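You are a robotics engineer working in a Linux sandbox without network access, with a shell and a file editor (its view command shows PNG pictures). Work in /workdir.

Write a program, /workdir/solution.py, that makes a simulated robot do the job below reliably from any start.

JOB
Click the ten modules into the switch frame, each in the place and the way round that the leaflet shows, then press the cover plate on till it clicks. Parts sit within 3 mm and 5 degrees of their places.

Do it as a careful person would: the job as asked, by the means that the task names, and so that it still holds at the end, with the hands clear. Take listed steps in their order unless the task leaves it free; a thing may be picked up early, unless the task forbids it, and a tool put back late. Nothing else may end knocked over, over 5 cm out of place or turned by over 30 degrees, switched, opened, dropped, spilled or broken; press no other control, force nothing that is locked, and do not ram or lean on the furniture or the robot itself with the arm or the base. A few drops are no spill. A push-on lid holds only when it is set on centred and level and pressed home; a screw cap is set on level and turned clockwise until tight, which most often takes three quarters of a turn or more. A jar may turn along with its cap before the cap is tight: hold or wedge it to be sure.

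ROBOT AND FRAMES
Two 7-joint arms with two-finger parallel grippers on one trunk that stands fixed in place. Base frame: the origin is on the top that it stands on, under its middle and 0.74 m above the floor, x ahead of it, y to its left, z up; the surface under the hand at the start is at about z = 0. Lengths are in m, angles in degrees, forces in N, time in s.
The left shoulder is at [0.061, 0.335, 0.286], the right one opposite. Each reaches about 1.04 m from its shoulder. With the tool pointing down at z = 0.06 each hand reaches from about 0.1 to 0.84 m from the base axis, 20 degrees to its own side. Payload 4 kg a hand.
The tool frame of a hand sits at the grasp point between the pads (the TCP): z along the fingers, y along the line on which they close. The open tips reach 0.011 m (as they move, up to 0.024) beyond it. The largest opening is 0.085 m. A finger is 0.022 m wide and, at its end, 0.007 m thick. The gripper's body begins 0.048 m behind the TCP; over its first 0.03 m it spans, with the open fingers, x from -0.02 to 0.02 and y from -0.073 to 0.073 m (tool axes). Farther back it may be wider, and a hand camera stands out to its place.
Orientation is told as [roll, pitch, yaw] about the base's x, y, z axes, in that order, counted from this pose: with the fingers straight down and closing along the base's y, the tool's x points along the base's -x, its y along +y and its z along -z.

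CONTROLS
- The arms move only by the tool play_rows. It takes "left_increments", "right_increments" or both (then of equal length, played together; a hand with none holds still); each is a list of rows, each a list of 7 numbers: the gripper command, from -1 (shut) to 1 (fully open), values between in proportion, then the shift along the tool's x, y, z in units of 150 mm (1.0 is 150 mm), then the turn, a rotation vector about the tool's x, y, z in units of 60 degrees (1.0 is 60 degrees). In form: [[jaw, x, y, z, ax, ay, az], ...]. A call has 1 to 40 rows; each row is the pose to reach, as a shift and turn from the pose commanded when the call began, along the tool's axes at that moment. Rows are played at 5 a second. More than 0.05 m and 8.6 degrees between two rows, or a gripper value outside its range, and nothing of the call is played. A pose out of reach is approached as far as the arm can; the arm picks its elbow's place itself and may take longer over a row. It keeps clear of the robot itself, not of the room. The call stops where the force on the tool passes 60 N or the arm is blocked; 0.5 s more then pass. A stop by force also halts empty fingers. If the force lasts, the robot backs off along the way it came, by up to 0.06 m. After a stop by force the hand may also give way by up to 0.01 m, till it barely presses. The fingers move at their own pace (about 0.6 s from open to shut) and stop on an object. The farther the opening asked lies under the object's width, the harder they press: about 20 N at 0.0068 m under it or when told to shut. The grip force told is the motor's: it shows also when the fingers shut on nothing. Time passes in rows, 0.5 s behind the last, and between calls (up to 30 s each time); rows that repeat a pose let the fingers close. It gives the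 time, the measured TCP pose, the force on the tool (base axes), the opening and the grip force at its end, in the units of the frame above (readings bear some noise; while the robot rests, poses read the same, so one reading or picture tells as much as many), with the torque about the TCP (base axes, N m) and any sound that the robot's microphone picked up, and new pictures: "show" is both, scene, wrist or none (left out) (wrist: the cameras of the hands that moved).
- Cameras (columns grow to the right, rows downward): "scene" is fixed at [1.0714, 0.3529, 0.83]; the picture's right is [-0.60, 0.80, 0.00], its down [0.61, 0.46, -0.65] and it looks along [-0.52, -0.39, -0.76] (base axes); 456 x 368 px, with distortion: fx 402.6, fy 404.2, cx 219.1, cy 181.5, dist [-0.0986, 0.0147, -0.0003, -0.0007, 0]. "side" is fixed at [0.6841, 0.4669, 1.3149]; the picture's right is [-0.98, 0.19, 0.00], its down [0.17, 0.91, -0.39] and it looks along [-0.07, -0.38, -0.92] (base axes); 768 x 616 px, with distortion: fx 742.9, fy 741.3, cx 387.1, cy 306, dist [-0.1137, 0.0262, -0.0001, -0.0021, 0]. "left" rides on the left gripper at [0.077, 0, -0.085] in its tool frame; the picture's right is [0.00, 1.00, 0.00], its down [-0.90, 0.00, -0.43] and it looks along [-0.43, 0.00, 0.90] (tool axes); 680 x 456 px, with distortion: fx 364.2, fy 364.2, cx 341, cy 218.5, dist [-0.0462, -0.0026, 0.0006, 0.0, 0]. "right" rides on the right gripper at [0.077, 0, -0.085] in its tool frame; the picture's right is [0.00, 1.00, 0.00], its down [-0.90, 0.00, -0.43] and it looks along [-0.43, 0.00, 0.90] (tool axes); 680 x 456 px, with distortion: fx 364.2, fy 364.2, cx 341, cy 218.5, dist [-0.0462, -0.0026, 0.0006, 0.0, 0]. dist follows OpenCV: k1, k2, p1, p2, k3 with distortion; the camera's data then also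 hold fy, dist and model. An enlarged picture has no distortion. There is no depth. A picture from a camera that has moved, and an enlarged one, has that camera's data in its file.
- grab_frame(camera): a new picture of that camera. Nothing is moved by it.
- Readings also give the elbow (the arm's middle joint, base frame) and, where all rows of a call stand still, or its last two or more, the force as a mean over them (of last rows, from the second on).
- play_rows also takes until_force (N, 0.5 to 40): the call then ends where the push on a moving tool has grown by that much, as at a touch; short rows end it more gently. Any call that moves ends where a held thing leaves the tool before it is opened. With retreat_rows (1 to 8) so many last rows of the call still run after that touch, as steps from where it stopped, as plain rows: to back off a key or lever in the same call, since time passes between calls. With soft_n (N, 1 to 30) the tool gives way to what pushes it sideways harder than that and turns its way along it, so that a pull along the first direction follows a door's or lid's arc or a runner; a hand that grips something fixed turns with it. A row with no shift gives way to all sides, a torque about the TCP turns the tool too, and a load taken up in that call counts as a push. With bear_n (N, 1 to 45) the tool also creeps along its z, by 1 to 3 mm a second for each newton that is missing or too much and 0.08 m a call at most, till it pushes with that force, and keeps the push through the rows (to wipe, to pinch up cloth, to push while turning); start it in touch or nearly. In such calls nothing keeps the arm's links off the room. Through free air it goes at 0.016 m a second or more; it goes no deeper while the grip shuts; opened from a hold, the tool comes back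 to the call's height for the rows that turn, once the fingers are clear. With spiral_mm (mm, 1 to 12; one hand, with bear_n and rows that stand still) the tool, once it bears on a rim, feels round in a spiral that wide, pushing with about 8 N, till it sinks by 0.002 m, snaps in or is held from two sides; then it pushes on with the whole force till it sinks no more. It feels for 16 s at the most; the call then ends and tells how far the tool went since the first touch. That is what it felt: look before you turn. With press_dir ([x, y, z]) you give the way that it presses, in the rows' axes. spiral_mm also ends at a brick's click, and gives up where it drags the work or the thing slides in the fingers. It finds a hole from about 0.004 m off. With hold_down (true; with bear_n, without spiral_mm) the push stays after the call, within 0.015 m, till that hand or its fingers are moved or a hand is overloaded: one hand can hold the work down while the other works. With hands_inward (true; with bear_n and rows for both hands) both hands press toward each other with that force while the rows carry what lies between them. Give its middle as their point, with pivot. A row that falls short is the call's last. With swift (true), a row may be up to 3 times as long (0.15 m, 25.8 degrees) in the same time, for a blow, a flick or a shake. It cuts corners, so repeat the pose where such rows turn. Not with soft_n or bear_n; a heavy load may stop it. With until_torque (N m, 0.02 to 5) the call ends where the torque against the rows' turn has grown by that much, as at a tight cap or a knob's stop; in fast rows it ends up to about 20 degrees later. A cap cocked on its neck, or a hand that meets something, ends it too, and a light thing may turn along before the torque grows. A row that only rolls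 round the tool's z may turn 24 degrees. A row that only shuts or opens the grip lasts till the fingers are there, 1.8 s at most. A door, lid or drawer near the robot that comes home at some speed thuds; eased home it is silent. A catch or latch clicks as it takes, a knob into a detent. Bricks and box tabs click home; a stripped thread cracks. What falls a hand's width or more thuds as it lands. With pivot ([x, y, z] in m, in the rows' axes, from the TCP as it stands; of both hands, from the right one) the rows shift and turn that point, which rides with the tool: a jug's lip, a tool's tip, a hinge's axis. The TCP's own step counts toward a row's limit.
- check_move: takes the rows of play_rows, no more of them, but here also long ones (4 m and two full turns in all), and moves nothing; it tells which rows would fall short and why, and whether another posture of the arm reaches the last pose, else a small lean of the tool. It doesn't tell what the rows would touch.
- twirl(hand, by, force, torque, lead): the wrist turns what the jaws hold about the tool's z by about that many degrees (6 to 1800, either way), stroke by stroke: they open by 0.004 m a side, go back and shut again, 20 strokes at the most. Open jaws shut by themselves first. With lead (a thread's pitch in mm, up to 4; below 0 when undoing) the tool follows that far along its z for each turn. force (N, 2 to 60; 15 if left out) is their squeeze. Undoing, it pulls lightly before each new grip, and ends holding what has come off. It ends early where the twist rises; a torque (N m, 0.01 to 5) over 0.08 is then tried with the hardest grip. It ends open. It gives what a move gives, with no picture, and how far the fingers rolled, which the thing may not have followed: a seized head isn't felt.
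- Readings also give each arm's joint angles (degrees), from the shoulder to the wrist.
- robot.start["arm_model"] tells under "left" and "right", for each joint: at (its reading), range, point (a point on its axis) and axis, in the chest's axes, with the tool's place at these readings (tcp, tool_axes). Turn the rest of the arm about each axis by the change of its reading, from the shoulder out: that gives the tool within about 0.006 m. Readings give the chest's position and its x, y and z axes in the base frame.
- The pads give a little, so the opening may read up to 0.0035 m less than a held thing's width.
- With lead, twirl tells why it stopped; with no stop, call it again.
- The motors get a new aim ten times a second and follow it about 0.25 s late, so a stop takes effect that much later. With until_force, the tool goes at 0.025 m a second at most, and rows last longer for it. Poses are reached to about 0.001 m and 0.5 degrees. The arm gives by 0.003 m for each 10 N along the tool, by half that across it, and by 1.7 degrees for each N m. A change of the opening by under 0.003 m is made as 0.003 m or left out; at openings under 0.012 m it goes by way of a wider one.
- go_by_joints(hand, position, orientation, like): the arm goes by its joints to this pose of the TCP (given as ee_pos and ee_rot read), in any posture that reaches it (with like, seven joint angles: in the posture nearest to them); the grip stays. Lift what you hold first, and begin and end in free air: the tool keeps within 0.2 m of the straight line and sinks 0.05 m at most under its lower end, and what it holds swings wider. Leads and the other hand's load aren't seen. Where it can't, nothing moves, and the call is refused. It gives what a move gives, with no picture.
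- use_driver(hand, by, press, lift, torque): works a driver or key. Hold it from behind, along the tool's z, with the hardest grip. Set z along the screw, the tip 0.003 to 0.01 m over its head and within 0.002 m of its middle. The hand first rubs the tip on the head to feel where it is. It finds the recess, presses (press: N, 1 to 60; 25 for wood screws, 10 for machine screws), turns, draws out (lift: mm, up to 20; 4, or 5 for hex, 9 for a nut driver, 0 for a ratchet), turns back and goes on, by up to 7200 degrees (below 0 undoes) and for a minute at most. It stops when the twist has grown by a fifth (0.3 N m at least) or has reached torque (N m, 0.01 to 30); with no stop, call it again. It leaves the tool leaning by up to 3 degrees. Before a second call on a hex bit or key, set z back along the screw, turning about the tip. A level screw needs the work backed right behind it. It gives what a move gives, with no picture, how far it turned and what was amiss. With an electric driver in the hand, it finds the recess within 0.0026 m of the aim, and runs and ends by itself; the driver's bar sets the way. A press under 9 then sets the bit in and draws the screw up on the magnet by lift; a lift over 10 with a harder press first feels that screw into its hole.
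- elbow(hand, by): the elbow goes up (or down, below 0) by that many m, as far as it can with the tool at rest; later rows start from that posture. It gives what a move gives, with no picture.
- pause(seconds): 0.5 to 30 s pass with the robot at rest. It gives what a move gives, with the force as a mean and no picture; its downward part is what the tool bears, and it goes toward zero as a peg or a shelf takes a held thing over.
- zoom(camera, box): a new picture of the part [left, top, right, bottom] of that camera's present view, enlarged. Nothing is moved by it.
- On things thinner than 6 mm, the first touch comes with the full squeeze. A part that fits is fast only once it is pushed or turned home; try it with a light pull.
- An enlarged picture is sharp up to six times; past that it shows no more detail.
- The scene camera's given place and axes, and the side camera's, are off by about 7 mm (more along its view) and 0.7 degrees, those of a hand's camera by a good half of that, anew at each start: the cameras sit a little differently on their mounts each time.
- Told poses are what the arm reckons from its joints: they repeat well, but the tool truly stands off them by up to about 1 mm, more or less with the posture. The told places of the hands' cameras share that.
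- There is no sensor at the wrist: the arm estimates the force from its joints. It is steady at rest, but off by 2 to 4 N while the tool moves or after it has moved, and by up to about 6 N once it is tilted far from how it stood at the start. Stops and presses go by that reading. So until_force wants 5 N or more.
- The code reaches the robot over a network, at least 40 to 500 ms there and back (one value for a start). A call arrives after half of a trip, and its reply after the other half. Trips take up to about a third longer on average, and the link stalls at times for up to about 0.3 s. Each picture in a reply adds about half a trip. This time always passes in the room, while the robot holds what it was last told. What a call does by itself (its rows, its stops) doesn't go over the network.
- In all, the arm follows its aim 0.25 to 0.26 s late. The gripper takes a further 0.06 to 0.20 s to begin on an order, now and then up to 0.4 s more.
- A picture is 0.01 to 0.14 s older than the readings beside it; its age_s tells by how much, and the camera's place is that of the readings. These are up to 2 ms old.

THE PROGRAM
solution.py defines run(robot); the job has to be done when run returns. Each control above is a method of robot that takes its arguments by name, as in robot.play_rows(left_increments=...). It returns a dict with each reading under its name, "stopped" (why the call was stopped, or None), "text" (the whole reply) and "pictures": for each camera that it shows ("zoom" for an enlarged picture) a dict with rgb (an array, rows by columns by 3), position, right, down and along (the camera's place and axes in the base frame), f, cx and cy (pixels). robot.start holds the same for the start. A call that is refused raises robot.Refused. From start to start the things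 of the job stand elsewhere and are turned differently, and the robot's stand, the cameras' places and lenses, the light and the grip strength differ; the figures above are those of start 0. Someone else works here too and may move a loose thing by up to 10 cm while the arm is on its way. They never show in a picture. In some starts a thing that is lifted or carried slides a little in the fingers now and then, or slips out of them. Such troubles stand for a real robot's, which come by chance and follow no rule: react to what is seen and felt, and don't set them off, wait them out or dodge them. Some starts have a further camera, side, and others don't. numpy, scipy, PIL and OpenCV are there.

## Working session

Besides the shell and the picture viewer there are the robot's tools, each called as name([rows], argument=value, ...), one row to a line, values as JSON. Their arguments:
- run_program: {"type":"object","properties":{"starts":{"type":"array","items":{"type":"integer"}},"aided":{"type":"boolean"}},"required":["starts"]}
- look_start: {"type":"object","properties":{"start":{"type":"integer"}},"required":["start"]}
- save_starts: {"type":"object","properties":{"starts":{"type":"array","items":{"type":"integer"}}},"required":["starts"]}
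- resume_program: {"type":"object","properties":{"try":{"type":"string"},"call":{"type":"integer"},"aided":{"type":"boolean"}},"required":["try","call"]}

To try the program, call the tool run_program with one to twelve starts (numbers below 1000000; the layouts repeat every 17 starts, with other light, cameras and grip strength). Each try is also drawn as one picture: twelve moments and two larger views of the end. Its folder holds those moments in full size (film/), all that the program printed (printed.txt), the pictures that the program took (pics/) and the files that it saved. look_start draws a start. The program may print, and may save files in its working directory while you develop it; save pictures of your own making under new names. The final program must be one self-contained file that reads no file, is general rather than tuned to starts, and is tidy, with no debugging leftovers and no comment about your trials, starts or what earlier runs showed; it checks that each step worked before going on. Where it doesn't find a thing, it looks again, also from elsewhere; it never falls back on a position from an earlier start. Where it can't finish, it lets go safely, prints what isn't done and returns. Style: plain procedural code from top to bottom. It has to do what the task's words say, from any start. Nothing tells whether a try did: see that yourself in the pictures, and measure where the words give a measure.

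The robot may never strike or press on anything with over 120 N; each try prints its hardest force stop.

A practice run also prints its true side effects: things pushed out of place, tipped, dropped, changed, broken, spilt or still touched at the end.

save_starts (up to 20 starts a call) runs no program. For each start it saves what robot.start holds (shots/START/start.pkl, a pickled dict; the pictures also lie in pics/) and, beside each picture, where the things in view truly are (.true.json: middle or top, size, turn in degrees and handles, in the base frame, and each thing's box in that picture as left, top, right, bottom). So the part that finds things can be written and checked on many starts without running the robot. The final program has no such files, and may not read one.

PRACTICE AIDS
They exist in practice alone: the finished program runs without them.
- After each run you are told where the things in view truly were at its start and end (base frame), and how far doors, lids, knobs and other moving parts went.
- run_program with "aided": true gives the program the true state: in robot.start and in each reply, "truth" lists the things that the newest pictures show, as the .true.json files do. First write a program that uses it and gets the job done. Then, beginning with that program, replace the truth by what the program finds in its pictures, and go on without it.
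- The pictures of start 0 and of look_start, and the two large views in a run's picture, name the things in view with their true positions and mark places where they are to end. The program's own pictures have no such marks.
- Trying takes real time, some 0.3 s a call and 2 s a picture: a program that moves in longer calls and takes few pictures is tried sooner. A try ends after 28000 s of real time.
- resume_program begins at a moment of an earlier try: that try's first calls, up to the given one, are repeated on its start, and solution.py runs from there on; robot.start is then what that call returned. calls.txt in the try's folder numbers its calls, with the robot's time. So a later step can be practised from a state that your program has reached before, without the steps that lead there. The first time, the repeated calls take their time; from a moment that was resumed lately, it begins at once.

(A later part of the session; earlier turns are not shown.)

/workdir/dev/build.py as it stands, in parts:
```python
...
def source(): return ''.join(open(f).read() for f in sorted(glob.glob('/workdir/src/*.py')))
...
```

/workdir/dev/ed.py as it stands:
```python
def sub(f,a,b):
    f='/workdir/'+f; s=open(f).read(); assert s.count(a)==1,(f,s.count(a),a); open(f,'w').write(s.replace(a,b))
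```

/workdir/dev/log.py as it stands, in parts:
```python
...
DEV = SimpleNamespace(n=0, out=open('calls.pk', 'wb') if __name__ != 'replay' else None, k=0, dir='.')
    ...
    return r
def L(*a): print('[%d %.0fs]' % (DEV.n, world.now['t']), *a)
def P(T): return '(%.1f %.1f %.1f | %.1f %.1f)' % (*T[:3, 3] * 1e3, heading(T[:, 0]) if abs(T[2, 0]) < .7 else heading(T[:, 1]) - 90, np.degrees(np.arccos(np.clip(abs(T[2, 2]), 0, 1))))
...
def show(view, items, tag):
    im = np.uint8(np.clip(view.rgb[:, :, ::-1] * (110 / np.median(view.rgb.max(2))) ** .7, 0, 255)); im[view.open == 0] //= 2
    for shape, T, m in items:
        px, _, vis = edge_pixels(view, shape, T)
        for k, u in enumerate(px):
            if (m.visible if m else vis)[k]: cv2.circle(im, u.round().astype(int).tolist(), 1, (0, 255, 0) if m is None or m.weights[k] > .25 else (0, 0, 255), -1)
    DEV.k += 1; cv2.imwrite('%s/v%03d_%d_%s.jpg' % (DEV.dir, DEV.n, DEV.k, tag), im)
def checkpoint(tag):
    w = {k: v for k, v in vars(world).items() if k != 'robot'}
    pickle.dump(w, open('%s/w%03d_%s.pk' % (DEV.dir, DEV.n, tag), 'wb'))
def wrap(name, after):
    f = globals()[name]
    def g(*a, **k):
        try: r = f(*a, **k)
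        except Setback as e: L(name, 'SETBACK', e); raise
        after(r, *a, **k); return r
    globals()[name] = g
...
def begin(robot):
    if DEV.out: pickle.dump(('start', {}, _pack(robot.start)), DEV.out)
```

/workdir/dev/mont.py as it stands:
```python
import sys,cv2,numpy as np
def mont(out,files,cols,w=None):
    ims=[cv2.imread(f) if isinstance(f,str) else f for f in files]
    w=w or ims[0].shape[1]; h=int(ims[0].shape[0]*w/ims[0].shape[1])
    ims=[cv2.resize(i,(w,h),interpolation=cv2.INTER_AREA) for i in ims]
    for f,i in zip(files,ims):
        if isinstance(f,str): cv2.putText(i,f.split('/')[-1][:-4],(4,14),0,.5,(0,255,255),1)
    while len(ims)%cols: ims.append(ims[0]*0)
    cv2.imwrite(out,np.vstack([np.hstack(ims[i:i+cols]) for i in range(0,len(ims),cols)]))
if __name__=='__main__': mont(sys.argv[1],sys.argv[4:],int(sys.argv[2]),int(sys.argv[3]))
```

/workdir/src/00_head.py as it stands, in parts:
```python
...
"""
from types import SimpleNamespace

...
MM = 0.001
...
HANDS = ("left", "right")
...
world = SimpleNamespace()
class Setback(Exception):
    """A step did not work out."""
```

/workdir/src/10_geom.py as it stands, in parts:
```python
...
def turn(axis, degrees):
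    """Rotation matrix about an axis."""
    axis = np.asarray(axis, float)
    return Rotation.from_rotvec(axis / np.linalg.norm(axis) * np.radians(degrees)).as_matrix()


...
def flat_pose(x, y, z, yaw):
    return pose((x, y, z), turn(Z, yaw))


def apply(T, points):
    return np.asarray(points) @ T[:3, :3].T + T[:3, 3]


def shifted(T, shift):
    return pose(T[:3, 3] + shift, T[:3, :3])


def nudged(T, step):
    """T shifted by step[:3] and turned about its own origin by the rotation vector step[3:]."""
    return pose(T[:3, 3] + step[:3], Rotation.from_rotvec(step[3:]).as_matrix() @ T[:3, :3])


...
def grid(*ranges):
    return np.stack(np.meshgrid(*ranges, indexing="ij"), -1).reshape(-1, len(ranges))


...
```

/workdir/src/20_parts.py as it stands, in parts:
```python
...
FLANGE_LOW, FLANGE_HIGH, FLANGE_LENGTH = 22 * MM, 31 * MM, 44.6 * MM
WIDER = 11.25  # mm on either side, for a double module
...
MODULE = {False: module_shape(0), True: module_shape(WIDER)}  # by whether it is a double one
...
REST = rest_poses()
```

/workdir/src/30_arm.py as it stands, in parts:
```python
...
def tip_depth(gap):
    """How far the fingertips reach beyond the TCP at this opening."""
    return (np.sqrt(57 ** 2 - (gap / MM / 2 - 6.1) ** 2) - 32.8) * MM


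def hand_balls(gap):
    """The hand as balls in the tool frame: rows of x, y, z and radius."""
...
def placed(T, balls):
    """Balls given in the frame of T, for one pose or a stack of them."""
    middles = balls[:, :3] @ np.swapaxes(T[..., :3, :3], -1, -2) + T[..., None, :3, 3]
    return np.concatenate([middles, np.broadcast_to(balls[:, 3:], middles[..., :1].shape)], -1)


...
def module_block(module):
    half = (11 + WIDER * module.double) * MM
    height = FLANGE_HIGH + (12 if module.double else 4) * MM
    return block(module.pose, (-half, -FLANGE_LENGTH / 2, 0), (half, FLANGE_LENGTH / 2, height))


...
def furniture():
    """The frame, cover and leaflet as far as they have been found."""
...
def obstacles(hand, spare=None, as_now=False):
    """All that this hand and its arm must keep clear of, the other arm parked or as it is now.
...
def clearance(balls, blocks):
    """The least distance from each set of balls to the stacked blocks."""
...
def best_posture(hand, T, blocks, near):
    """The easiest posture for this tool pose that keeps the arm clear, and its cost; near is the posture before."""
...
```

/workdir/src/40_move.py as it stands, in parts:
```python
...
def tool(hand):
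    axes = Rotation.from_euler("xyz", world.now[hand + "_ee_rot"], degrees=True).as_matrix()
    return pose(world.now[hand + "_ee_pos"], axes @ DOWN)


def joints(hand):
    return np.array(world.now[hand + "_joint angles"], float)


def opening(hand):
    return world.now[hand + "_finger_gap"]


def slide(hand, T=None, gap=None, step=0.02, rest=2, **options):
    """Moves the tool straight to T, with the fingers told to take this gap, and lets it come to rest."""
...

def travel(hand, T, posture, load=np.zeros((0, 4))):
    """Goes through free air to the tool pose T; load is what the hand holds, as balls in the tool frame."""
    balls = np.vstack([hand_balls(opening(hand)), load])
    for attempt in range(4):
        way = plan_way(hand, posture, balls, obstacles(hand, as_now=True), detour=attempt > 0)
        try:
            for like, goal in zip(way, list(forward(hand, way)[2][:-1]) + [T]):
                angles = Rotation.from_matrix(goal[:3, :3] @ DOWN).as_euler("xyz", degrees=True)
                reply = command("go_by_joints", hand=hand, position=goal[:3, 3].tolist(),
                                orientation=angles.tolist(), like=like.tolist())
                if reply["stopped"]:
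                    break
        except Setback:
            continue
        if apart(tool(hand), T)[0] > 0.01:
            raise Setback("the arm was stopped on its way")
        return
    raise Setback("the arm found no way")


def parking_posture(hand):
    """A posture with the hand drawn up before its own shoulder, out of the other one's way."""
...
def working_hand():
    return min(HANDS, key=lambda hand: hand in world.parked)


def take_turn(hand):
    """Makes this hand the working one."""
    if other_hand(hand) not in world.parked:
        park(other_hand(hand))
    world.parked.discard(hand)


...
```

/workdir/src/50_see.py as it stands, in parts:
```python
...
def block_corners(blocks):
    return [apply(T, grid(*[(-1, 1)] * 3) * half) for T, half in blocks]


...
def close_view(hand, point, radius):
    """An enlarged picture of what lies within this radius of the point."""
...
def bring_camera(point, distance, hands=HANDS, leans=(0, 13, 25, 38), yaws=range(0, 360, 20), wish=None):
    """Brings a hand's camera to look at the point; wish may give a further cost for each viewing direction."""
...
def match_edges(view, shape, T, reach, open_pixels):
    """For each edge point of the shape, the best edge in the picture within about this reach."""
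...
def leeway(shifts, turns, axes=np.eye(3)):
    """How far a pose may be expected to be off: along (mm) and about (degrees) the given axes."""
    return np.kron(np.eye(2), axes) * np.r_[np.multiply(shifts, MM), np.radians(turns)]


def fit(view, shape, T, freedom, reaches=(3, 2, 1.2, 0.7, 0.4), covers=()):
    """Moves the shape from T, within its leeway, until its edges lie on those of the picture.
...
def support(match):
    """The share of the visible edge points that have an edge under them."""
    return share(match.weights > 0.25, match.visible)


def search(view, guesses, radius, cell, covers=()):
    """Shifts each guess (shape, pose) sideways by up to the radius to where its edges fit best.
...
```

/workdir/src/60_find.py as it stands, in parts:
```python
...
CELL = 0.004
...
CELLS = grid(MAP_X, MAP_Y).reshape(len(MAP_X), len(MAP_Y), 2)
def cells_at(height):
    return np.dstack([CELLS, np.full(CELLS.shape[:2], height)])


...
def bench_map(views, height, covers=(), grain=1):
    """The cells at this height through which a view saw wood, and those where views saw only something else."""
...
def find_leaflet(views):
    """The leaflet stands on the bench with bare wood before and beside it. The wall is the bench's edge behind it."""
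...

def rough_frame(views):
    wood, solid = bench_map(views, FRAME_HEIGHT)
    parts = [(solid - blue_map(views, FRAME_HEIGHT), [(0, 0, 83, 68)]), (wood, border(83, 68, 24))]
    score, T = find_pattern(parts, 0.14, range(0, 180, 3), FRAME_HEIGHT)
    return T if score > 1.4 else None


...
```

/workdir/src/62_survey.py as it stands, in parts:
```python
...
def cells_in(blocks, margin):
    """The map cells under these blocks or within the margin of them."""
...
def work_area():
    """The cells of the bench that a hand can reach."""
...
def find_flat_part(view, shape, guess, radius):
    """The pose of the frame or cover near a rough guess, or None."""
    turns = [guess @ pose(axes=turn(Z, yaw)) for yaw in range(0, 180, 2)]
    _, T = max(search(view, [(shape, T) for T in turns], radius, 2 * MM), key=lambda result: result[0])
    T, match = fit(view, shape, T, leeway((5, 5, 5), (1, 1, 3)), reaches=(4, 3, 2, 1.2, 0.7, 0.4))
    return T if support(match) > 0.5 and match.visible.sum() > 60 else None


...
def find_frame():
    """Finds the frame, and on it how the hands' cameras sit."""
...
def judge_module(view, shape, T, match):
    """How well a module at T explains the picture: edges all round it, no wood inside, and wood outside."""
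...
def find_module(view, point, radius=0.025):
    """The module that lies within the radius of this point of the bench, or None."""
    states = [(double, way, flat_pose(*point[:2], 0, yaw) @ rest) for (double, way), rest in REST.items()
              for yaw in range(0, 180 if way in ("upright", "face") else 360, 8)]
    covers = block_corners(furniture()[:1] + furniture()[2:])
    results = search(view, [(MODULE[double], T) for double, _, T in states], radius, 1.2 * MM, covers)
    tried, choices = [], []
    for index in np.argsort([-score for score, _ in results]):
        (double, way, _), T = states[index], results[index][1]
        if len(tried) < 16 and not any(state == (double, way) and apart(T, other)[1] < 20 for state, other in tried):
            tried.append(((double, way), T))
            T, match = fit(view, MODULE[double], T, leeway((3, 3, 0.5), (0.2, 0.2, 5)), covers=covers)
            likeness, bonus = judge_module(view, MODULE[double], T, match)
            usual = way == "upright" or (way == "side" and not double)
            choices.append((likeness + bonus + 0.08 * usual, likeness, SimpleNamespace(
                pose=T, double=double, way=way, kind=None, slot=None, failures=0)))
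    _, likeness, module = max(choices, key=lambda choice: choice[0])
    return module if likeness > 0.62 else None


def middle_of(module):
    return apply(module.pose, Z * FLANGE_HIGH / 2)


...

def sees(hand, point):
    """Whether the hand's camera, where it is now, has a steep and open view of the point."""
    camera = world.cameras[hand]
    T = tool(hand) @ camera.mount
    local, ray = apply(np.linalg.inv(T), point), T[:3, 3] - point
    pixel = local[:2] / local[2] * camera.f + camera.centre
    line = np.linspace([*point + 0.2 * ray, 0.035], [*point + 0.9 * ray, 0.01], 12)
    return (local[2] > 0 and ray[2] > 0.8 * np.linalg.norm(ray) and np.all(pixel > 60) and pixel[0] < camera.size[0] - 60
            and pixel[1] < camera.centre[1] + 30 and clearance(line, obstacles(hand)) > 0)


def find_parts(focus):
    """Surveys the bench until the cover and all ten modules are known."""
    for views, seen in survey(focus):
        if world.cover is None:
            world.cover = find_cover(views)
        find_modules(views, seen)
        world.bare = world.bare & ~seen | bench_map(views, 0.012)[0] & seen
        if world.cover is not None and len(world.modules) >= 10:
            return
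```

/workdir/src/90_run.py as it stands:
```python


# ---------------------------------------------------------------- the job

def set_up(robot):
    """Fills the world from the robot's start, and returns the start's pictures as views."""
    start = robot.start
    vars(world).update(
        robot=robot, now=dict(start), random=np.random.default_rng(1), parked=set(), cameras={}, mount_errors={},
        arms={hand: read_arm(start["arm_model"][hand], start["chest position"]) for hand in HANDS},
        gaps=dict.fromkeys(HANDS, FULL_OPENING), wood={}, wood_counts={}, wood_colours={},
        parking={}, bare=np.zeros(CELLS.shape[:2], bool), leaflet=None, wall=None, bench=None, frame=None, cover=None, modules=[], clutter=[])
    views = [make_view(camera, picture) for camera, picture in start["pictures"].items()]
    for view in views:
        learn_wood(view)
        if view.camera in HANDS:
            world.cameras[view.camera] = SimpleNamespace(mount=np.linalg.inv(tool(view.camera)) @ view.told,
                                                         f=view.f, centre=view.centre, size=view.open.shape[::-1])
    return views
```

```bash
cd /workdir && grep -E 'cal|flat|frame' runs/008_start0/printed.txt runs/008_start16/printed.txt runs/008_start54321/printed.txt -h | sed 's/np.float64//' | cut -c1-140; grep module runs/008_start16/printed.txt | cut -c1-190 | head -24; python3 dev/mont.py view/a.png 4 400 $(ls runs/008_start0/*flat.jpg | head -4) $(ls runs/008_start16/*wide.jpg | head -8)
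```

```text
[5 20s] flat ('(623.5 26.1 48.1 | 0.6 0.4)', (0.97))
[7 24s] flat ('(619.1 26.1 47.3 | 0.7 0.6)', (1.0))
[9 28s] flat ('(623.1 23.8 48.3 | 0.5 0.6)', (0.98))
[11 41s] flat ('(620.2 19.3 47.6 | 0.6 0.8)', (0.97))
[13 45s] flat ('(617.6 20.0 46.6 | 0.6 0.7)', (0.99))
[13 45s] cal left (619.6 22.8 48.4 | -0.1 0.0) [-0.88  0.81 -1.96] [ 0.62 -0.42  0.62]
[16 52s] flat ('(622.2 21.2 51.2 | -0.3 0.2)', (0.98))
[18 65s] flat ('(620.9 24.0 51.4 | -0.3 0.5)', (1.0))
[20 70s] flat ('(621.3 21.8 51.8 | -0.4 0.2)', (1.0))
[22 81s] flat ('(619.3 20.8 51.1 | -0.2 0.4)', (1.0))
[24 83s] flat ('(618.9 21.2 51.2 | -0.2 0.3)', (1.0))
[24 83s] cal right (620.6 22.5 48.4 | -0.3 0.0) [ 0.06 -2.42  1.92] [0.04 0.24 0.13]
[24 83s] frame (620.6 22.5 48.4 | 179.7 0.0)
[28 94s] flat ('(858.5 -44.6 26.3 | 9.0 0.5)', (0.94))
[5 18s] flat ('(357.2 244.0 44.3 | 45.1 0.3)', (1.0))
[7 30s] flat ('(345.4 245.8 44.7 | 45.1 0.4)', (0.99))
[9 34s] flat ('(351.8 248.1 45.9 | 45.3 0.3)', (0.83))
[11 45s] flat ('(355.5 236.5 45.2 | -134.8 0.5)', (1.0))
[13 49s] flat ('(349.8 234.8 45.1 | -134.9 0.5)', (0.98))
[13 49s] cal left (368.0 189.0 48.2 | 30.7 0.0) [   7.03 -339.83 -342.41] [-35.48  -0.32  13.08]
[16 55s] flat ('(366.7 236.3 46.0 | 44.1 2.0)', (0.64))
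[19 69s] flat ('(349.9 243.4 47.1 | 44.9 1.2)', (0.88))
[21 73s] flat ('(354.8 247.2 48.7 | 45.2 0.2)', (1.0))
[24 88s] flat ('(358.3 243.9 48.1 | 45.2 0.3)', (0.99))
[26 92s] flat ('(354.0 237.7 44.4 | 45.0 0.5)', (1.0))
[26 92s] cal right (354.0 241.2 48.5 | 49.4 0.0) [-14.82  -3.97  -3.59] [-0.18  3.67 -3.19]
[26 92s] frame (354.0 241.2 48.5 | -130.6 0.0)
[31 103s] flat ('(540.3 466.9 27.8 | -167.1 1.3)', (0.55))
[5 21s] flat ('(618.2 27.2 51.5 | 0.3 0.5)', (0.98))
[7 26s] flat ('(617.7 23.7 51.9 | 0.3 0.5)', (1.0))
[9 30s] flat ('(618.9 26.9 50.6 | 0.3 0.3)', (0.99))
[11 43s] flat ('(622.1 24.9 51.9 | 0.4 0.2)', (1.0))
[13 47s] flat ('(621.0 22.3 52.1 | 0.3 0.2)', (1.0))
[13 47s] cal left (619.9 24.3 48.4 | -0.3 0.0) [ 0.28 -1.03  3.43] [-0.12 -0.57  0.44]
[16 54s] flat ('(619.5 23.4 43.6 | 0.0 1.2)', (0.78))
[18 67s] flat ('(617.9 23.4 42.9 | -0.0 0.3)', (1.0))
[20 72s] flat ('(620.3 23.0 46.2 | 0.0 1.0)', (0.86))
[22 83s] flat ('(620.7 21.2 42.2 | 0.1 0.3)', (0.97))
[24 85s] flat ('(620.4 21.3 42.2 | 0.1 0.3)', (0.97))
[24 85s] cal right (619.6 22.0 48.4 | -0.3 0.0) [ 0.01 -0.39 -5.46] [-0.41 -0.23  0.26]
[24 85s] frame (619.6 22.0 48.4 | 179.7 0.0)
[28 96s] flat ('(864.0 -92.4 25.7 | 8.9 0.4)', (0.94))
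[33 111s] module near [0.059 0.433] None judged [(0.0, 0.0), (0.0, 0.0), (0.0, 0.0)]
[36 121s] module near [0.088 0.04 ] None judged [(-0.26, 0.49), (-0.87, 0.49), (-0.87, 0.44)]
[37 121s] module near [0.15 0.11] (False, 'side', array([132.3, 120.6,  10.5]), '(146.6 126.3 9.0 | -158.2 84.6)') judged [(0.91, 0.74), (0.56, 0.55), (0.65, 0.45)]
[38 121s] module near [ 0.194 -0.002] (False, 'side', array([175.1,  17.4,  10.5]), '(174.9 32.8 9.0 | -89.1 84.6)') judged [(0.97, 0.7), (0.48, 0.54), (0.16, 0.64)]
[39 121s] module near [0.232 0.123] None judged [(0.34, 0.59), (0.21, 0.7), (-0.22, 0.68)]
[40 121s] module near [0.355 0.064] None judged [(0.55, 0.55), (0.47, 0.49), (0.39, 0.52)]
[42 129s] module near [ 0.409 -0.018] (False, 'side', array([385.1, -21.4,  10.3]), '(392.6 -7.9 8.9 | -118.8 84.6)') judged [(0.98, 0.75), (0.64, 0.52), (0.64, 0.48)]
[43 129s] module near [0.418 0.102] None judged [(0.48, 0.6), (0.21, 0.5), (0.17, 0.47)]
[45 134s] module near [0.528 0.144] (False, 'side', array([508.4, 131.3,  10.3]), '(496.5 141.2 8.8 | -39.9 84.6)') judged [(1.0, 0.76), (0.65, 0.74), (0.59, 0.62)]
[46 134s] module near [0.524 0.054] None judged [(-1.67, 0.59), (-1.65, 0.56), (-1.65, 0.55)]
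[47 134s] module near [0.589 0.207] (True, 'face', array([566.6, 197.2,  15.6]), '(566.6 197.2 31.1 | -74.8 0.0)') judged [(0.69, 0.58), (0.58, 0.52), (0.57, 0.52)]
[52 150s] module near [0.058 0.432] None judged [(0.0, 0.0), (0.0, 0.0), (0.0, 0.0)]
[55 160s] module near [0.088 0.04 ] None judged [(-0.39, 0.5), (-0.9, 0.47), (-0.98, 0.46)]
[56 160s] module near [0.232 0.123] None judged [(0.42, 0.58), (0.11, 0.7), (-0.19, 0.69)]
[57 160s] module near [0.355 0.064] None judged [(0.55, 0.6), (0.42, 0.53), (0.2, 0.45)]
[59 166s] module near [0.418 0.102] (False, 'side', array([402.1,  95.5,  10.3]), '(387.3 91.2 8.9 | 16.4 84.6)') judged [(0.97, 0.71), (0.59, 0.71), (0.68, 0.53)]
[60 166s] module near [0.524 0.054] None judged [(-1.88, 0.55), (-1.88, 0.53), (-1.91, 0.55)]
[61 166s] module near [0.538 0.152] (False, 'side', array([508.8, 140.7,  10.4]), '(496.9 150.7 8.9 | -39.9 84.5)') judged [(0.95, 0.72), (0.55, 0.52), (0.33, 0.45)]
[64 175s] module near [0.61  0.214] None judged [(0.0, 0.0), (0.0, 0.0), (0.0, 0.0)]
[68 181s] module near [ 0.018 -0.07 ] (False, 'face', array([ -4.2, -67.5,  15.5]), '(-4.2 -67.5 31.0 | -93.2 0.0)') judged [(0.68, 0.4), (0.61, 0.38), (0.53, 0.4)]
[69 181s] module near [ 0.072 -0.12 ] (True, 'upright', array([  79.1, -119.5,   15.2]), '(79.1 -119.5 -0.3 | 149.4 0.0)') judged [(0.88, 0.74), (0.63, 0.72), (0.64, 0.58)]
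[70 181s] module near [ 0.16  -0.014] (False, 'side', array([160.9,  -5.9,  10.3]), '(160.5 9.6 8.8 | -88.7 84.6)') judged [(0.76, 0.74), (0.41, 0.5), (0.3, 0.55)]
[71 181s] module near [ 0.418 -0.199] (False, 'side', array([ 418.2, -199. ,   10.4]), '(429.1 -210.0 9.0 | -225.4 84.6)') judged [(0.77, 0.76), (0.18, 0.74), (0.31, 0.49)]
[74 194s] module near [0.058 0.432] None judged [(0.0, 0.0), (0.0, 0.0), (0.0, 0.0)]
```

View /workdir/view/a.png

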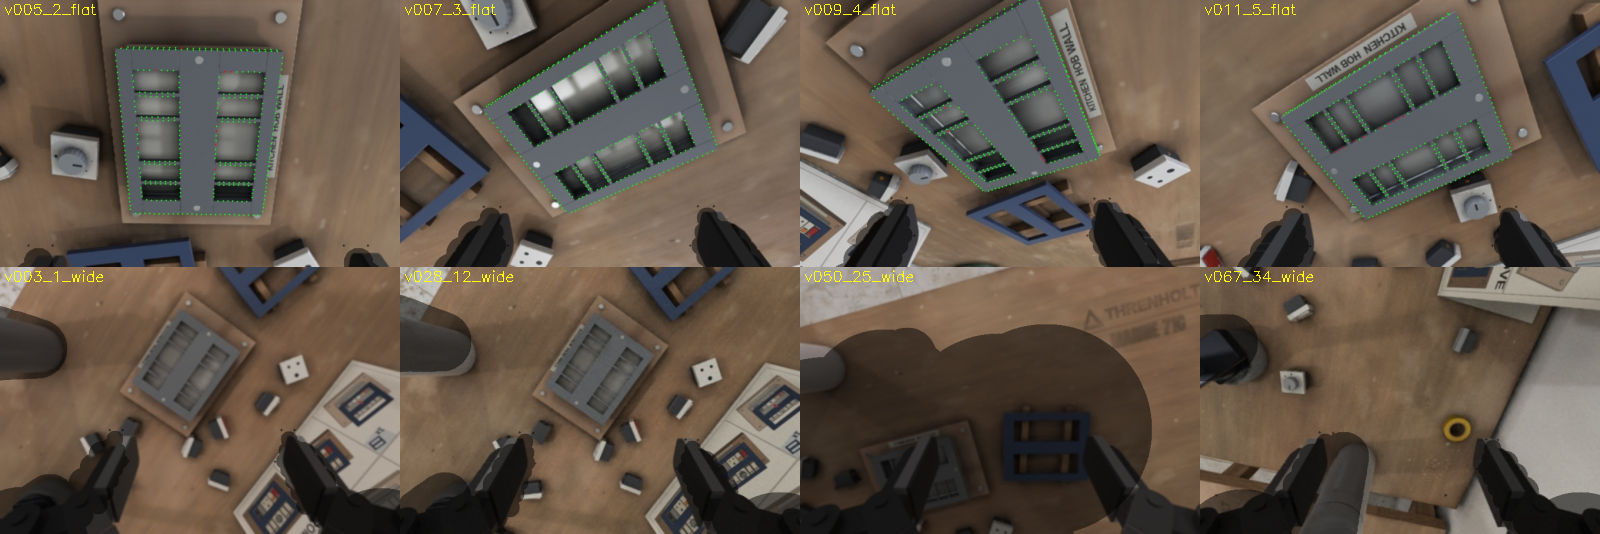

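```bash
cd /workdir && python3 - <<'E'
import sys; sys.path.insert(0,'dev')
from ed import sub
sub('src/62_survey.py','''    turns = [guess @ pose(axes=turn(Z, yaw)) for yaw in range(0, 180, 2)]
    _, T = max(search(view, [(shape, T) for T in turns], radius, 2 * MM), key=lambda result: result[0])
    T, match = fit(view, shape, T, leeway((5, 5, 5), (1, 1, 3)), reaches=(4, 3, 2, 1.2, 0.7, 0.4))
    return T if support(match) > 0.5 and match.visible.sum() > 60 else None
''','''    T = guess
    for heights, yaws, within, cell in (([0], range(-90, 90, 2), radius, 2), (range(-9, 10, 2), (-1, 0, 1), 0.008, 1)):
        guesses = [(shape, T @ flat_pose(0, 0, height * MM, yaw)) for height, yaw in grid(heights, yaws)]
        _, T = max(search(view, guesses, within, cell * MM), key=lambda result: result[0])
    T, match = fit(view, shape, T, leeway((3, 3, 3), (1, 1, 2)), reaches=(2, 1.5, 1, 0.7, 0.4))
    return T if support(match) > 0.7 and match.visible.sum() > 60 else None
''')
sub('src/62_survey.py','''            choices.append((likeness + bonus + 0.08 * usual, likeness, SimpleNamespace(
                pose=T, double=double, way=way, kind=None, slot=None, failures=0)))
    _, likeness, module = max(choices, key=lambda choice: choice[0])
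    return module if likeness > 0.62 else None''','''            choices.append((likeness + bonus + 0.1 * usual,
                            SimpleNamespace(pose=T, double=double, way=way, kind=None, slot=None, failures=0)))
    score, module = max(choices, key=lambda choice: choice[0])
    return module if score > 1.4 else None''')
sub('src/62_survey.py','''        if world.cover is None:
            world.cover''','''        correct_leaflet(views)
        if world.cover is None:
            world.cover''')
sub('src/60_find.py','def rough_frame(views):','''def correct_leaflet(views):
    """Puts the leaflet's foot on the line where the wood ends in these views."""
    wood, solid = bench_map(views, 0, grain=3)
    x, y, _ = np.moveaxis(apply(np.linalg.inv(world.leaflet), cells_at(0)), -1, 0)
    near = (np.abs(x) < 0.18) & (np.abs(y) < 0.04)
    if min(np.sum(wood & near), np.sum(solid & near)) > 300:
        lines = grid(np.arange(-0.03, 0.031, 0.002), np.arange(-0.08, 0.081, 0.01))
        votes = (y[near] > lines[:, :1] + lines[:, 1:] * x[near]) @ (1.0 * solid[near] - wood[near])
        offset, slope = lines[votes.argmax()]
        world.leaflet = world.leaflet @ flat_pose(0, offset, 0, np.degrees(slope))


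def rough_frame(views):''')
sub('dev/log.py',"def L(*a): print('[%d %.0fs]' % (DEV.n, world.now['t']), *a)","""np.set_printoptions(legacy='1.25', suppress=True, linewidth=200)
DEV.log = open('log.txt', 'w') if DEV.out else sys.stdout
def L(*a): print('[%d %.0fs]' % (DEV.n, world.now['t']), *a, file=DEV.log, flush=True)""")
E
cat > src/70_handle.py <<'E'


# ---------------------------------------------------------------- picking modules up and setting them down

STAND_OFF = 0.06  # from here the hand looks at what it is about to take, and here it arrives with what it brings
PAD_HALF_WIDTH = 11 * MM
HALF_TURN = pose(axes=turn(Z, 180))


def holds(module):
    """The ways to hold a module as it lies: the closing axis, the point for the fingertips and the width."""
    wider = 2 * WIDER * module.double
    ends, sides, depth = (Y, 26.5, 44.6), (X, 26.5, 22 + wider), (Z, 16.5, 33 + 5 * module.double)
    ways = {"upright": (ends, sides), "side": (ends, depth), "end": (sides, depth),
            "face": ((Y, 11, 38), (X, 11, 18.6 + wider))}
    return [(axis, Z * height * MM, width * MM) for axis, height, width in ways[module.way]]


def grips(module, hold, tilts, floor):
    """Grips for one hold, tilted about its closing axis, with the fingertips as deep as this height allows.

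    A grip is the tool's pose in the module's frame, the width held, and a cost for its tilt.
    """
    axis, point, width = hold
    closing, tips = module.pose[:3, :3] @ axis, apply(module.pose, point)
    level = np.cross(closing, -Z) / np.linalg.norm(closing[:2])
    for tilt, flip in grid(tilts, (0, 180)):
        axes = np.c_[level, closing, np.cross(level, closing)] @ turn(Z, flip) @ turn(Y, tilt)
        deeper = min(6 * MM, (tips[2] - PAD_HALF_WIDTH * abs(axes[2, 0]) - floor) / -axes[2, 2])
        T = pose(tips + axes[:, 2] * (deeper - tip_depth(width)), axes)
        yield SimpleNamespace(pose=np.linalg.inv(module.pose) @ T, width=width, tilt=tilt)


def backed_off(T, distance=STAND_OFF):
    return T @ pose((0, 0, -distance))


def reach_cost(hand, T, before, blocks, near):
    """The posture for the pose before T, and the cost of going there from near and on to T."""
    posture, cost = best_posture(hand, T, blocks, near)
    if cost == np.inf:
        return None, np.inf
    first, more = best_posture(hand, before, blocks, posture)
    if more == np.inf or np.abs(first - posture).max() > 35:
        return None, np.inf
    return first, cost + more / 2


def finger_room(T, width, blocks):
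    """The opening to use round a thing of this width at T, and a cost that grows as the room for the hand shrinks."""
    poses = np.array([backed_off(T, distance) for distance in (0, 0.012, 0.03, STAND_OFF)] + [shifted(T, 0.03 * Z)])
    for spare, cost in ((0.015, 0), (0.008, 2)):
        balls = hand_balls(width + spare)
        balls[balls[:, 3] > 0.01, 3] += 0.006
        if clearance(placed(poses, balls), blocks).min() > 0.002:
            return width + spare, cost
    return None, np.inf


def pick_choices(module, all_grips):
    """The hands and grips that can take the module, the easiest first."""
    choices = []
    for hand in HANDS:
        blocks = obstacles(hand, module)
        for grip in all_grips:
            T = module.pose @ grip.pose
            gap, cost = finger_room(T, grip.width, blocks)
            if gap:
                posture, more = reach_cost(hand, T, backed_off(T), blocks, joints(hand))
                cost += more + 1.0 * (hand in world.parked) + world.random.uniform(0, 2 * module.failures)
                choices.append(SimpleNamespace(cost=cost, hand=hand, grip=grip, gap=gap, posture=posture, blocks=blocks))
    return sorted((choice for choice in choices if choice.cost < np.inf), key=lambda choice: choice.cost)


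def free_spots(hand, module, count=10):
    """Bare places on the bench, near the frame and in easy reach of the hand, each with a cost."""
    things = furniture() + world.clutter + [module_block(other) for other in world.modules if other is not module]
    bare = (world.bare | cells_in([module_block(module)], 0.015)) & work_area() & ~cells_in(things, 0)
    room = cv2.distanceTransform(np.uint8(bare), cv2.DIST_L2, 5) * CELL
    reach = np.linalg.norm(CELLS - world.arms[hand].shoulder[:2], axis=2)
    costs = (4 * np.linalg.norm(CELLS - world.frame[:2, 3], axis=2) + 15 * np.maximum(np.abs(reach - 0.48) - 0.08, 0)
             + 40 * np.maximum(0.08 - room, 0) + np.where(room < 0.045, np.inf, 0))
    spots = []
    while len(spots) < count and costs.min() < np.inf:
        spot = CELLS.reshape(-1, 2)[costs.argmin()]
        spots.append((spot, costs.min()))
        costs[np.linalg.norm(CELLS - spot, axis=2) < 0.06] = np.inf
    return spots


def standing_up_cost(hand, module, T, blocks):
    """How hard it would be to stand the module up if it lay on its side at T."""
    lying = SimpleNamespace(pose=T, double=module.double, way="side")
    poses = [T @ grip.pose for grip in grips(lying, holds(lying)[0], (-40, 40), 3.5 * MM) if grip.pose[2, 2] < 0]
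    return min(best_posture(hand, T, blocks, world.parking[hand])[1] + finger_room(T, FLANGE_LENGTH, blocks)[1] for T in poses)


def set_down_choice(module, pick, way):
    """The cheapest place and turn for setting the module down this way up: cost, its pose there and the posture."""
    choices = []
    for rest in (REST[module.double, way], REST[module.double, way] @ HALF_TURN):
        tilt = np.degrees(np.arccos(-(rest @ pick.grip.pose)[2, 2].clip(-1, 1)))
        for (spot, cost), yaw in product(free_spots(pick.hand, module) if tilt < 62 else [], range(0, 360, 30)):
            target = flat_pose(*spot, 0, yaw) @ rest
            T = target @ pick.grip.pose
            cost += finger_room(T, pick.grip.width, pick.blocks)[1] + (tilt / 35) ** 2
            if cost < np.inf:
                posture, more = reach_cost(pick.hand, T, shifted(T, STAND_OFF * Z), pick.blocks, pick.posture)
                if more < np.inf and way == "side":
                    more += standing_up_cost(pick.hand, module, target, pick.blocks)
                choices.append((cost + more, target, posture))
        if way == "upright":
            break
    return min(choices, key=lambda choice: choice[0], default=(np.inf, None, None))


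def plan_move(module):
    """How to bring the module to a better place, upright if it can be: the pick, the way up, its pose and posture."""
    main, other = holds(module)
    aims = {"upright": ["upright"], "side": ["upright", "side"], "end": ["upright", "end"], "face": ["side", "face"]}
    for way, hold in product(aims[module.way], (main, other)):
        choices = []
        rest = REST[module.double, way]
        all_grips = [grip for grip in grips(module, hold, range(-50, 51, 10), 3.5 * MM)
                     if min((rest @ grip.pose)[2, 2], (rest @ HALF_TURN @ grip.pose)[2, 2]) < -0.47]
        picks = sorted(pick_choices(module, all_grips), key=lambda pick: pick.cost + (pick.grip.tilt / 35) ** 2 * (way == module.way))
        for pick in picks[:8]:
            cost, target, posture = set_down_choice(module, pick, way)
            if cost < np.inf:
                choices.append((pick.cost + (pick.grip.tilt / 35) ** 2 + cost, pick, way, target, posture))
            if len(choices) == 3:
                break
        if choices:
            return min(choices, key=lambda choice: choice[0])[1:]
    raise Setback("no hand can move the module")


def look_again(hand, module, radius=0.012):
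    """Corrects the module's pose from a close view, which it returns. A module that is not there is forgotten."""
    view = close_view(hand, middle_of(module), 0.05)
    shape, covers = MODULE[module.double], block_corners(furniture()[:1])
    turns = [nudged(module.pose, np.radians([0, 0, 0, 0, 0, yaw])) for yaw in range(-12, 13, 4)]
    starts = [module.pose, max(search(view, [(shape, T) for T in turns], radius, 0.8 * MM, covers), key=lambda result: result[0])[1]]
    fits = [fit(view, shape, T, leeway((3, 3, 0.6), (0.3, 0.3, 4)), covers=covers) for T in starts]
    likeness, T = max(((judge_module(view, shape, T, match)[0], T) for T, match in fits), key=lambda result: result[0])
    if likeness < 0.62:
        forget(module)
        raise Setback("a module is not where it was")
    module.pose = T
    return view


def forget(module):
    world.modules = [other for other in world.modules if other is not module]
    world.lost_at = middle_of(module)


def check_hold(hand, module, width):
    if abs(opening(hand) - width) > 5 * MM:
        forget(module)
        raise Setback("the module is not between the fingers")


def pick_up(module, pick):
    """Takes the module and lifts it. Returns it as a load for travelling."""
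    hand = pick.hand
    take_turn(hand)
    slide(hand, gap=pick.gap, rest=0)
    travel(hand, backed_off(module.pose @ pick.grip.pose), pick.posture)
    look_again(hand, module)
    T = module.pose @ pick.grip.pose
    if finger_room(T, pick.grip.width, pick.blocks)[0] is None:
        raise Setback("there is no room for the fingers")
    slide(hand, backed_off(T, 0.035), rest=1)
    if slide(hand, T, step=0.005, until_force=8)["stopped"]:
        forget(module)
        raise Setback("the fingers met something")
    slide(hand, gap=0, rest=0)
    check_hold(hand, module, pick.grip.width)
    held = np.linalg.inv(tool(hand)) @ module.pose
    slide(hand, shifted(tool(hand), STAND_OFF * Z), step=0.012, rest=0)
    module.pose = tool(hand) @ held
    check_hold(hand, module, pick.grip.width)
    return held


def carry(hand, module, held, T, posture):
    """Travels with the module, whose pose in the tool frame is held."""
    load = np.c_[apply(held, np.vstack(MODULE[module.double]["corners"])), np.zeros(24)]
    width = opening(hand)
    travel(hand, T, posture, load, module)
    module.pose = tool(hand) @ held
    check_hold(hand, module, width)


def measure_held(hand, module, held, view):
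    """The module's pose in the tool frame as the view shows it. It can slide and turn between the pads."""
    shape, T = MODULE[module.double], tool(hand)
    freedom = leeway((2, 1, 2), (0.7, 4, 0.7), T[:3, :3])
    best = None
    for slips in ([(0, 0, 0)], grid((-6, -3, 0, 3, 6), (0, 4, 8), (-24, -12, 0, 12, 24))):
        for x, z, angle in slips:
            about_pads = pose((x * MM, 0, 0.018 + z * MM), turn(Y, angle)) @ pose((0, 0, -0.018))
            found, match = fit(view, shape, T @ about_pads @ held, freedom, reaches=(2, 1.4, 1, 0.6, 0.4))
            score = judge_module(view, shape, found, match)[0] + support(match)
            if best is None or score > best[0]:
                best = score, found
        if best[0] > 1.6:
            break
    module.pose = best[1]
    return np.linalg.inv(T) @ best[1], best[0]


def let_go(hand, gap):
    """Opens the fingers and draws the hand back."""
    slide(hand, gap=gap, rest=0)
    slide(hand, backed_off(tool(hand)), step=0.012, rest=1)


def set_down(hand, module, held, way, target, gap):
    held, _ = measure_held(hand, module, held, close_view(hand, middle_of(module), 0.045))
    T = target @ np.linalg.inv(held)
    slide(hand, shifted(T, 0.015 * Z), rest=1)
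    slide(hand, shifted(T, -0.5 * MM * Z), step=0.004, until_force=7)
    module.pose, module.way = shifted(target, (tool(hand) - T)[:3, 3] * [1, 1, 0]), way
    let_go(hand, gap)


def move_module(module):
    """Sets the module down at a free place, upright if that can be done in one go."""
    pick, way, target, posture = plan_move(module)
    held = pick_up(module, pick)
    carry(pick.hand, module, held, shifted(target @ pick.grip.pose, STAND_OFF * Z), posture)
    set_down(pick.hand, module, held, way, target, pick.grip.width + 0.015)
E
python3 - <<'E'
import sys; sys.path.insert(0,'/workdir/dev')
from ed import sub
sub('src/00_head.py','from types import','from itertools import product\nfrom types import')
sub('src/40_move.py','load=np.zeros((0, 4))):','load=np.zeros((0, 4)), spare=None):')
sub('src/40_move.py','obstacles(hand, as_now=True)','obstacles(hand, spare, as_now=True)')
sub('src/62_survey.py','''def sees(hand, point):
    """Whether the hand's camera, where it is now, has a steep and open view of the point."""''','''def sees(hand, point, module=None):
    """Whether the hand's camera, where it is now, has a steep and open view of the point, or the module there."""''')
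sub('src/62_survey.py','clearance(line, obstacles(hand)) > 0','clearance(line, obstacles(hand, module)) > 0')
sub('src/62_survey.py','''    line = np.linspace([*point + 0.2 * ray, 0.035], [*point + 0.9 * ray, 0.01], 12)''','''    line = np.linspace([*point + 0.05 * ray / np.linalg.norm(ray), 0.025], [*point + 0.9 * ray, 0.01], 12)''')
sub('src/90_run.py','leaflet=None,','lost_at=None, leaflet=None,')
open('/workdir/dev/log.py','a').write('''
def M(m): return '%s/%s%s %s' % (m.kind, m.way, '2' if m.double else '', P(m.pose))
def _la(r, hand, m, *a):
    L('again', M(m), 'judged', DEV.j); DEV.j = []; show(r, [(MODULE[m.double], m.pose, None)], 'again')
wrap('look_again', _la)
def _mh(r, hand, m, held, view):
    d = r[0] @ np.linalg.inv(held); c = np.array([0, 0, .018])
    L('held: slip', ((apply(d, c) - c) * 1e3).round(2), Rotation.from_matrix(d[:3, :3]).as_rotvec(degrees=True).round(1), 'score %.2f' % r[1], 'gap', opening(hand), len(DEV.j)); DEV.j = []
    show(view, [(MODULE[m.double], m.pose, match_edges(view, MODULE[m.double], m.pose, .0005, view.open))], 'held')
wrap('measure_held', _mh)
wrap('plan_move', lambda r, m: L('plan_move', M(m), r[0].hand, 'tilt', r[0].grip.tilt, 'w', r[0].grip.width, 'gap', round(r[0].gap, 3), 'cost %.1f' % r[0].cost, '->', r[1], P(r[2])))
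def _sl(r, hand, T=None, *a, **k):
    if DEV.verbose: L(' slide', k, T is not None and ((tool(hand) - T)[:3, 3] * 1e3).round(1), 'z %.1f' % (tool(hand)[2, 3] * 1e3), 'F', r[hand + '_contact_force'], 'gap', opening(hand))
wrap('slide', _sl)
''')
E
cat > dev/x1.py <<'E'
def run(robot):
    begin(robot)
    find_leaflet(set_up(robot))
    world.parking = {hand: parking_posture(hand) for hand in HANDS}
    find_frame(); L('frame', P(world.frame))
    find_parts(world.frame[:3, 3])
    L(len(world.modules), [(T[:2, 3].round(3), h.round(3)) for T, h in world.clutter])
    checkpoint('found')
    for k, m in enumerate(list(world.modules)):
        try:
            for _ in range(3):
                if m.way != 'upright': move_module(m)
            h = working_hand()
            if not sees(h, middle_of(m), m): h = bring_camera(middle_of(m), 0.22)
            v = look_again(h, m); pickle.dump((v, m, world.mount_errors, world.wood_colours, world.wood), open('face%d.pk' % k, 'wb'))
        except Setback as e:
            L('SETBACK', e); h = working_hand(); let_go(h, .07)
    checkpoint('stood')
E
python3 dev/build.py dev/log.py dev/x1.py
cat > /tmp/q.py <<'E'
import sys; sys.path.insert(0,'dev')
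import pickle,time,glob
from build import source
exec(compile(source(),'src','exec'))
for f in glob.glob('runs/008_start[05]*/w*found.pk'):
    vars(world).update(pickle.load(open(f,'rb')))
    for m in world.modules:
        t=time.time()
        try: p,way,T,q=plan_move(m); print(m.way,m.pose[:2,3].round(2),p.hand,p.grip.tilt,p.grip.width,round(p.gap,3),round(p.cost,1),way,T[:2,3].round(2),p.posture.round(),q.round(),round(time.time()-t,1))
        except Setback as e: print(e)
E
python3 /tmp/q.py
```

```text
1383 lines
side [ 0.25 -0.02] right 50 0.0446 0.06 5.4 upright [0.38 0.09] [  9.  57. -18.  92. -21.  71. 146.] [85. 48. 20. 87. 23. 56. 65.] 2.0
side [0.29 0.11] left -20 0.0446 0.06 4.4 side [0.57 0.17] [ 34.  35.  -9. 109.   2.  55. -11.] [ 15.  49. -20.  79.  35.  68.  43.] 4.4
side [ 0.37 -0.09] left 40 0.0446 0.06 4.9 upright [0.57 0.19] [ 13.  68. -38.  59.   0.  80. 118.] [ -3.  60.   6.  63. -39.  89. -40.] 1.8
side [0.48 0.  ] right -40 0.0446 0.06 5.6 upright [0.42 0.08] [72. 62. 17. 65. 20. 76. 54.] [ 15.  63. -28.  63. -15.  79. 122.] 1.5
side [0.43 0.19] left -40 0.0446 0.06 4.7 upright [0.57 0.19] [ 66.  42.   7. 114.  44.  49.  32.] [ -3.  40.   8. 116.  93. -46. -35.] 1.2
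side [ 0.47 -0.14] right 0 0.0446 0.06 5.0 side [ 0.45 -0.15] [ 16.  33.  -9. 108.   8.  40.  37.] [  5.  37. -25. 104.  21.  44. 109.] 4.1
side [ 0.57 -0.17] left 10 0.0446 0.06 4.3 side [0.56 0.17] [ 35.  64. -28.  44.  24.  66.  11.] [ 16.  42.  -7.  89.  20.  49. -94.] 3.6
upright [ 0.65 -0.1 ] left 10 0.0446 0.06 4.4 upright [0.57 0.19] [ 30.  63. -28.  44.  32.  70. -43.] [ 15.  38.  -8.  95.  19.  43. -64.] 2.2
side [ 0.66 -0.21] right 0 0.0446 0.06 5.2 side [ 0.52 -0.11] [10. 56. -6. 58.  5. 66. 11.] [ 19.  43.  -7.  87.   6.  51. -58.] 4.3
upright [0.8  0.15] left 20 0.0446 0.06 4.3 upright [0.57 0.19] [ 20.  63.  -6.  42.  24.  65. -64.] [  23.   41.   -7.   91.   32.   52. -110.] 2.3
side [0.24 0.13] right 0 0.0446 0.06 4.8 side [0.43 0.08] [ 76.  38.   8.  97.  -7.  45. -55.] [ 62.  46.  21.  83. -18.  55. -67.] 5.9
side [0.3  0.07] right 0 0.0446 0.06 4.8 side [0.37 0.03] [57. 37. -8. 99.  7. 45. 75.] [57. 39.  8. 95. -7. 46. 73.] 5.3
side [ 0.3  -0.18] right -40 0.0446 0.06 5.0 upright [0.42 0.02] [65. 51. 19. 92.  3. 75. 27.] [ 10.  61. -29.  69. -13.  79. 125.] 1.9
side [ 0.41 -0.13] left 40 0.0446 0.06 6.3 upright [0.42 0.02] [ 82.  41.   8. 118. -86. -29.  33.] [  8.  46.  -7.  98. -44.  60. -42.] 1.5
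side [ 0.49 -0.15] right 0 0.0446 0.06 3.9 side [ 0.37 -0.01] [ 14.  35.  -9. 104.   7.  42.  25.] [ 26.  36. -25. 105.  21.  43.  57.] 4.9
upright [ 0.49 -0.1 ] right 0 0.0446 0.06 4.2 upright [ 0.59 -0.14] [ 23.  37.  -8.  95.   6.  48. -30.] [ 16.  45.  -7.  78.   6.  57. -24.] 2.6
side [0.48 0.2 ] left -30 0.0446 0.06 5.6 upright [0.42 0.08] [ 17.  63. -17.  54.  19.  95.   5.] [  2.  62. -17.  72. -21.  89. 142.] 1.7
side [0.56 0.12] left -40 0.0446 0.06 4.9 upright [0.61 0.19] [ -1.  62.   6.  62. -38.  83. -44.] [  36.   65.    5.   51.   31.   91. -130.] 1.8
upright [ 0.71 -0.12] right 10 0.0446 0.06 4.1 upright [ 0.59 -0.14] [  7.  56. -18.  57.   8.  61.  44.] [  2.  45. -21.  83.   6.  52.  69.] 2.5
side [ 0.34 -0.29] left 40 0.0446 0.06 6.2 upright [0.42 0.08] [ 63.  43.   7. 113.  51. -23. -36.] [ 72.  40.   8. 117.  59.  48.  33.] 1.3
```

run_program(starts=[16,54321,1])

```text
start 16: the program ran to its end; ended at 510 s after 230 calls; force stops 0; side effects: none; picture: runs/009_start16/film.png
truly, at the start (base frame, m): light switch middle [0.332, 0.073, 0.011], turned -31.0 degrees; light switch middle [0.125, 0.116, 0.011], turned 18.0 degrees; fan regulator middle [0.07, -0.097, 0.022], turned 145.0 degrees; light switch middle [0.504, 0.139, 0.011], turned 136.0 degrees; light switch middle [0.162, 0.01, 0.011], turned 88.0 degrees; power switch middle [0.396, 0.103, 0.011], turned -167.0 degrees; indicator module middle [0.379, -0.013, 0.011], turned 58.0 degrees; socket module middle [0.562, 0.2, 0.016], turned -169.0 degrees; blank module middle [0.405, -0.201, 0.01], turned -50.0 degrees; charger module middle [0.209, 0.136, 0.01], turned 139.0 degrees; cover plate middle [0.547, 0.419, 0.022], turned -150.0 degrees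; batten rest middle [0.547, 0.419, 0.009], turned -153.0 degrees; leaflet middle [0.613, -0.019, 0.133], turned -135.0 degrees; insulating tape roll middle [0.31, -0.366, 0.009], turned -135.0 degrees
truly, at the end (base frame, m): light switch middle [0.267, -0.003, 0.018], turned 3.0 degrees; light switch middle [0.067, 0.197, 0.018], turned 0.0 degrees; fan regulator middle [0.07, -0.097, 0.022], turned 145.0 degrees; light switch middle [0.466, 0.056, 0.018], turned 150.0 degrees; light switch middle [0.192, 0.3, 0.018], turned -90.0 degrees; power switch middle [0.409, 0.107, 0.011], turned -172.0 degrees; indicator module middle [0.312, -0.046, 0.011], turned 65.0 degrees; socket module middle [0.562, 0.2, 0.016], turned -169.0 degrees; blank module middle [0.145, 0.208, 0.016], turned -62.0 degrees; charger module middle [0.209, 0.136, 0.01], turned 139.0 degrees; cover plate middle [0.547, 0.419, 0.022], turned -150.0 degrees

start 54321: the program ran to its end; ended at 554 s after 253 calls; force stops 0; side effects: none; picture: runs/009_start54321/film.png
truly, at the start (base frame, m): light switch middle [0.334, -0.274, 0.011], turned -79.0 degrees; light switch middle [0.308, -0.166, 0.011], turned -104.0 degrees; fan regulator middle [0.491, -0.095, 0.022], turned 4.0 degrees; light switch middle [0.399, -0.124, 0.011], turned -18.0 degrees; light switch middle [0.5, 0.194, 0.011], turned 143.0 degrees; power switch middle [0.225, 0.127, 0.011], turned 11.0 degrees; indicator module middle [0.486, -0.166, 0.011], turned 52.0 degrees; socket module middle [0.708, -0.117, 0.016], turned 64.0 degrees; blank module middle [0.572, 0.136, 0.01], turned -118.0 degrees; charger module middle [0.29, 0.083, 0.01], turned -37.0 degrees; cover plate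 middle [0.863, -0.092, 0.022], turned -171.0 degrees; leaflet middle [0.62, -0.346, 0.133], turned -180.0 degrees; insulating tape roll middle [0.16, -0.378, 0.009], turned -180.0 degrees
truly, at the end (base frame, m): light switch middle [0.4, 0.175, 0.018], turned -120.0 degrees; light switch middle [0.588, -0.145, 0.018], turned 180.0 degrees; fan regulator middle [0.491, -0.095, 0.022], turned 4.0 degrees; light switch middle [0.331, -0.102, 0.011], turned 43.0 degrees; light switch middle [0.612, 0.23, 0.018], turned 90.0 degrees; power switch middle [0.416, 0.085, 0.018], turned -60.0 degrees; indicator module middle [0.32, -0.013, 0.017], turned 120.0 degrees; socket module middle [0.708, -0.117, 0.016], turned 64.0 degrees; blank module middle [0.524, 0.295, 0.016], turned -60.0 degrees; charger module middle [0.42, -0.011, 0.016], turned -30.0 degrees; cover plate middle [0.863, -0.092, 0.022], turned -171.0 degrees; insulating tape roll middle [0.16, -0.378, 0.009], turned -180.0 degrees

start 1: the program ran to its end; ended at 472 s after 205 calls; force stops 0; side effects: none; picture: runs/009_start1/film.png
truly, at the start (base frame, m): light switch middle [0.351, -0.309, 0.011], turned 90.0 degrees; light switch middle [0.436, -0.047, 0.011], turned 13.0 degrees; fan regulator middle [0.589, -0.113, 0.022], turned 34.0 degrees; light switch middle [0.545, 0.142, 0.011], turned -135.0 degrees; light switch middle [0.134, -0.069, 0.011], turned 142.0 degrees; power switch middle [0.41, -0.149, 0.011], turned -154.0 degrees; indicator module middle [0.269, 0.141, 0.011], turned -168.0 degrees; socket module middle [0.815, 0.023, 0.016], turned 92.0 degrees; blank module middle [0.346, -0.152, 0.01], turned -170.0 degrees; charger module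 middle [0.495, -0.107, 0.01], turned 0.0 degrees; cover plate middle [0.907, -0.132, 0.022], turned -164.0 degrees; leaflet middle [0.679, -0.346, 0.133], turned -178.0 degrees; insulating tape roll middle [0.16, -0.378, 0.009], turned -180.0 degrees
truly, at the end (base frame, m): light switch middle [0.26, 0.039, 0.011], turned 124.0 degrees; light switch middle [0.383, -0.064, 0.018], turned -33.0 degrees; fan regulator middle [0.589, -0.113, 0.022], turned 34.0 degrees; light switch middle [0.545, 0.142, 0.011], turned -135.0 degrees; light switch middle [0.476, 0.045, 0.021], turned -113.0 degrees; power switch middle [0.365, 0.142, 0.018], turned -28.0 degrees; indicator module middle [0.411, 0.031, 0.017], turned 134.0 degrees; socket module middle [0.815, 0.023, 0.016], turned 92.0 degrees; blank module middle [0.246, -0.001, 0.016], turned 111.0 degrees; charger module middle [0.495, -0.107, 0.01], turned 0.0 degrees; cover plate middle [0.907, -0.132, 0.022], turned -164.0 degrees; insulating tape roll middle [0.16, -0.378, 0.009], turned -180.0 degrees
```

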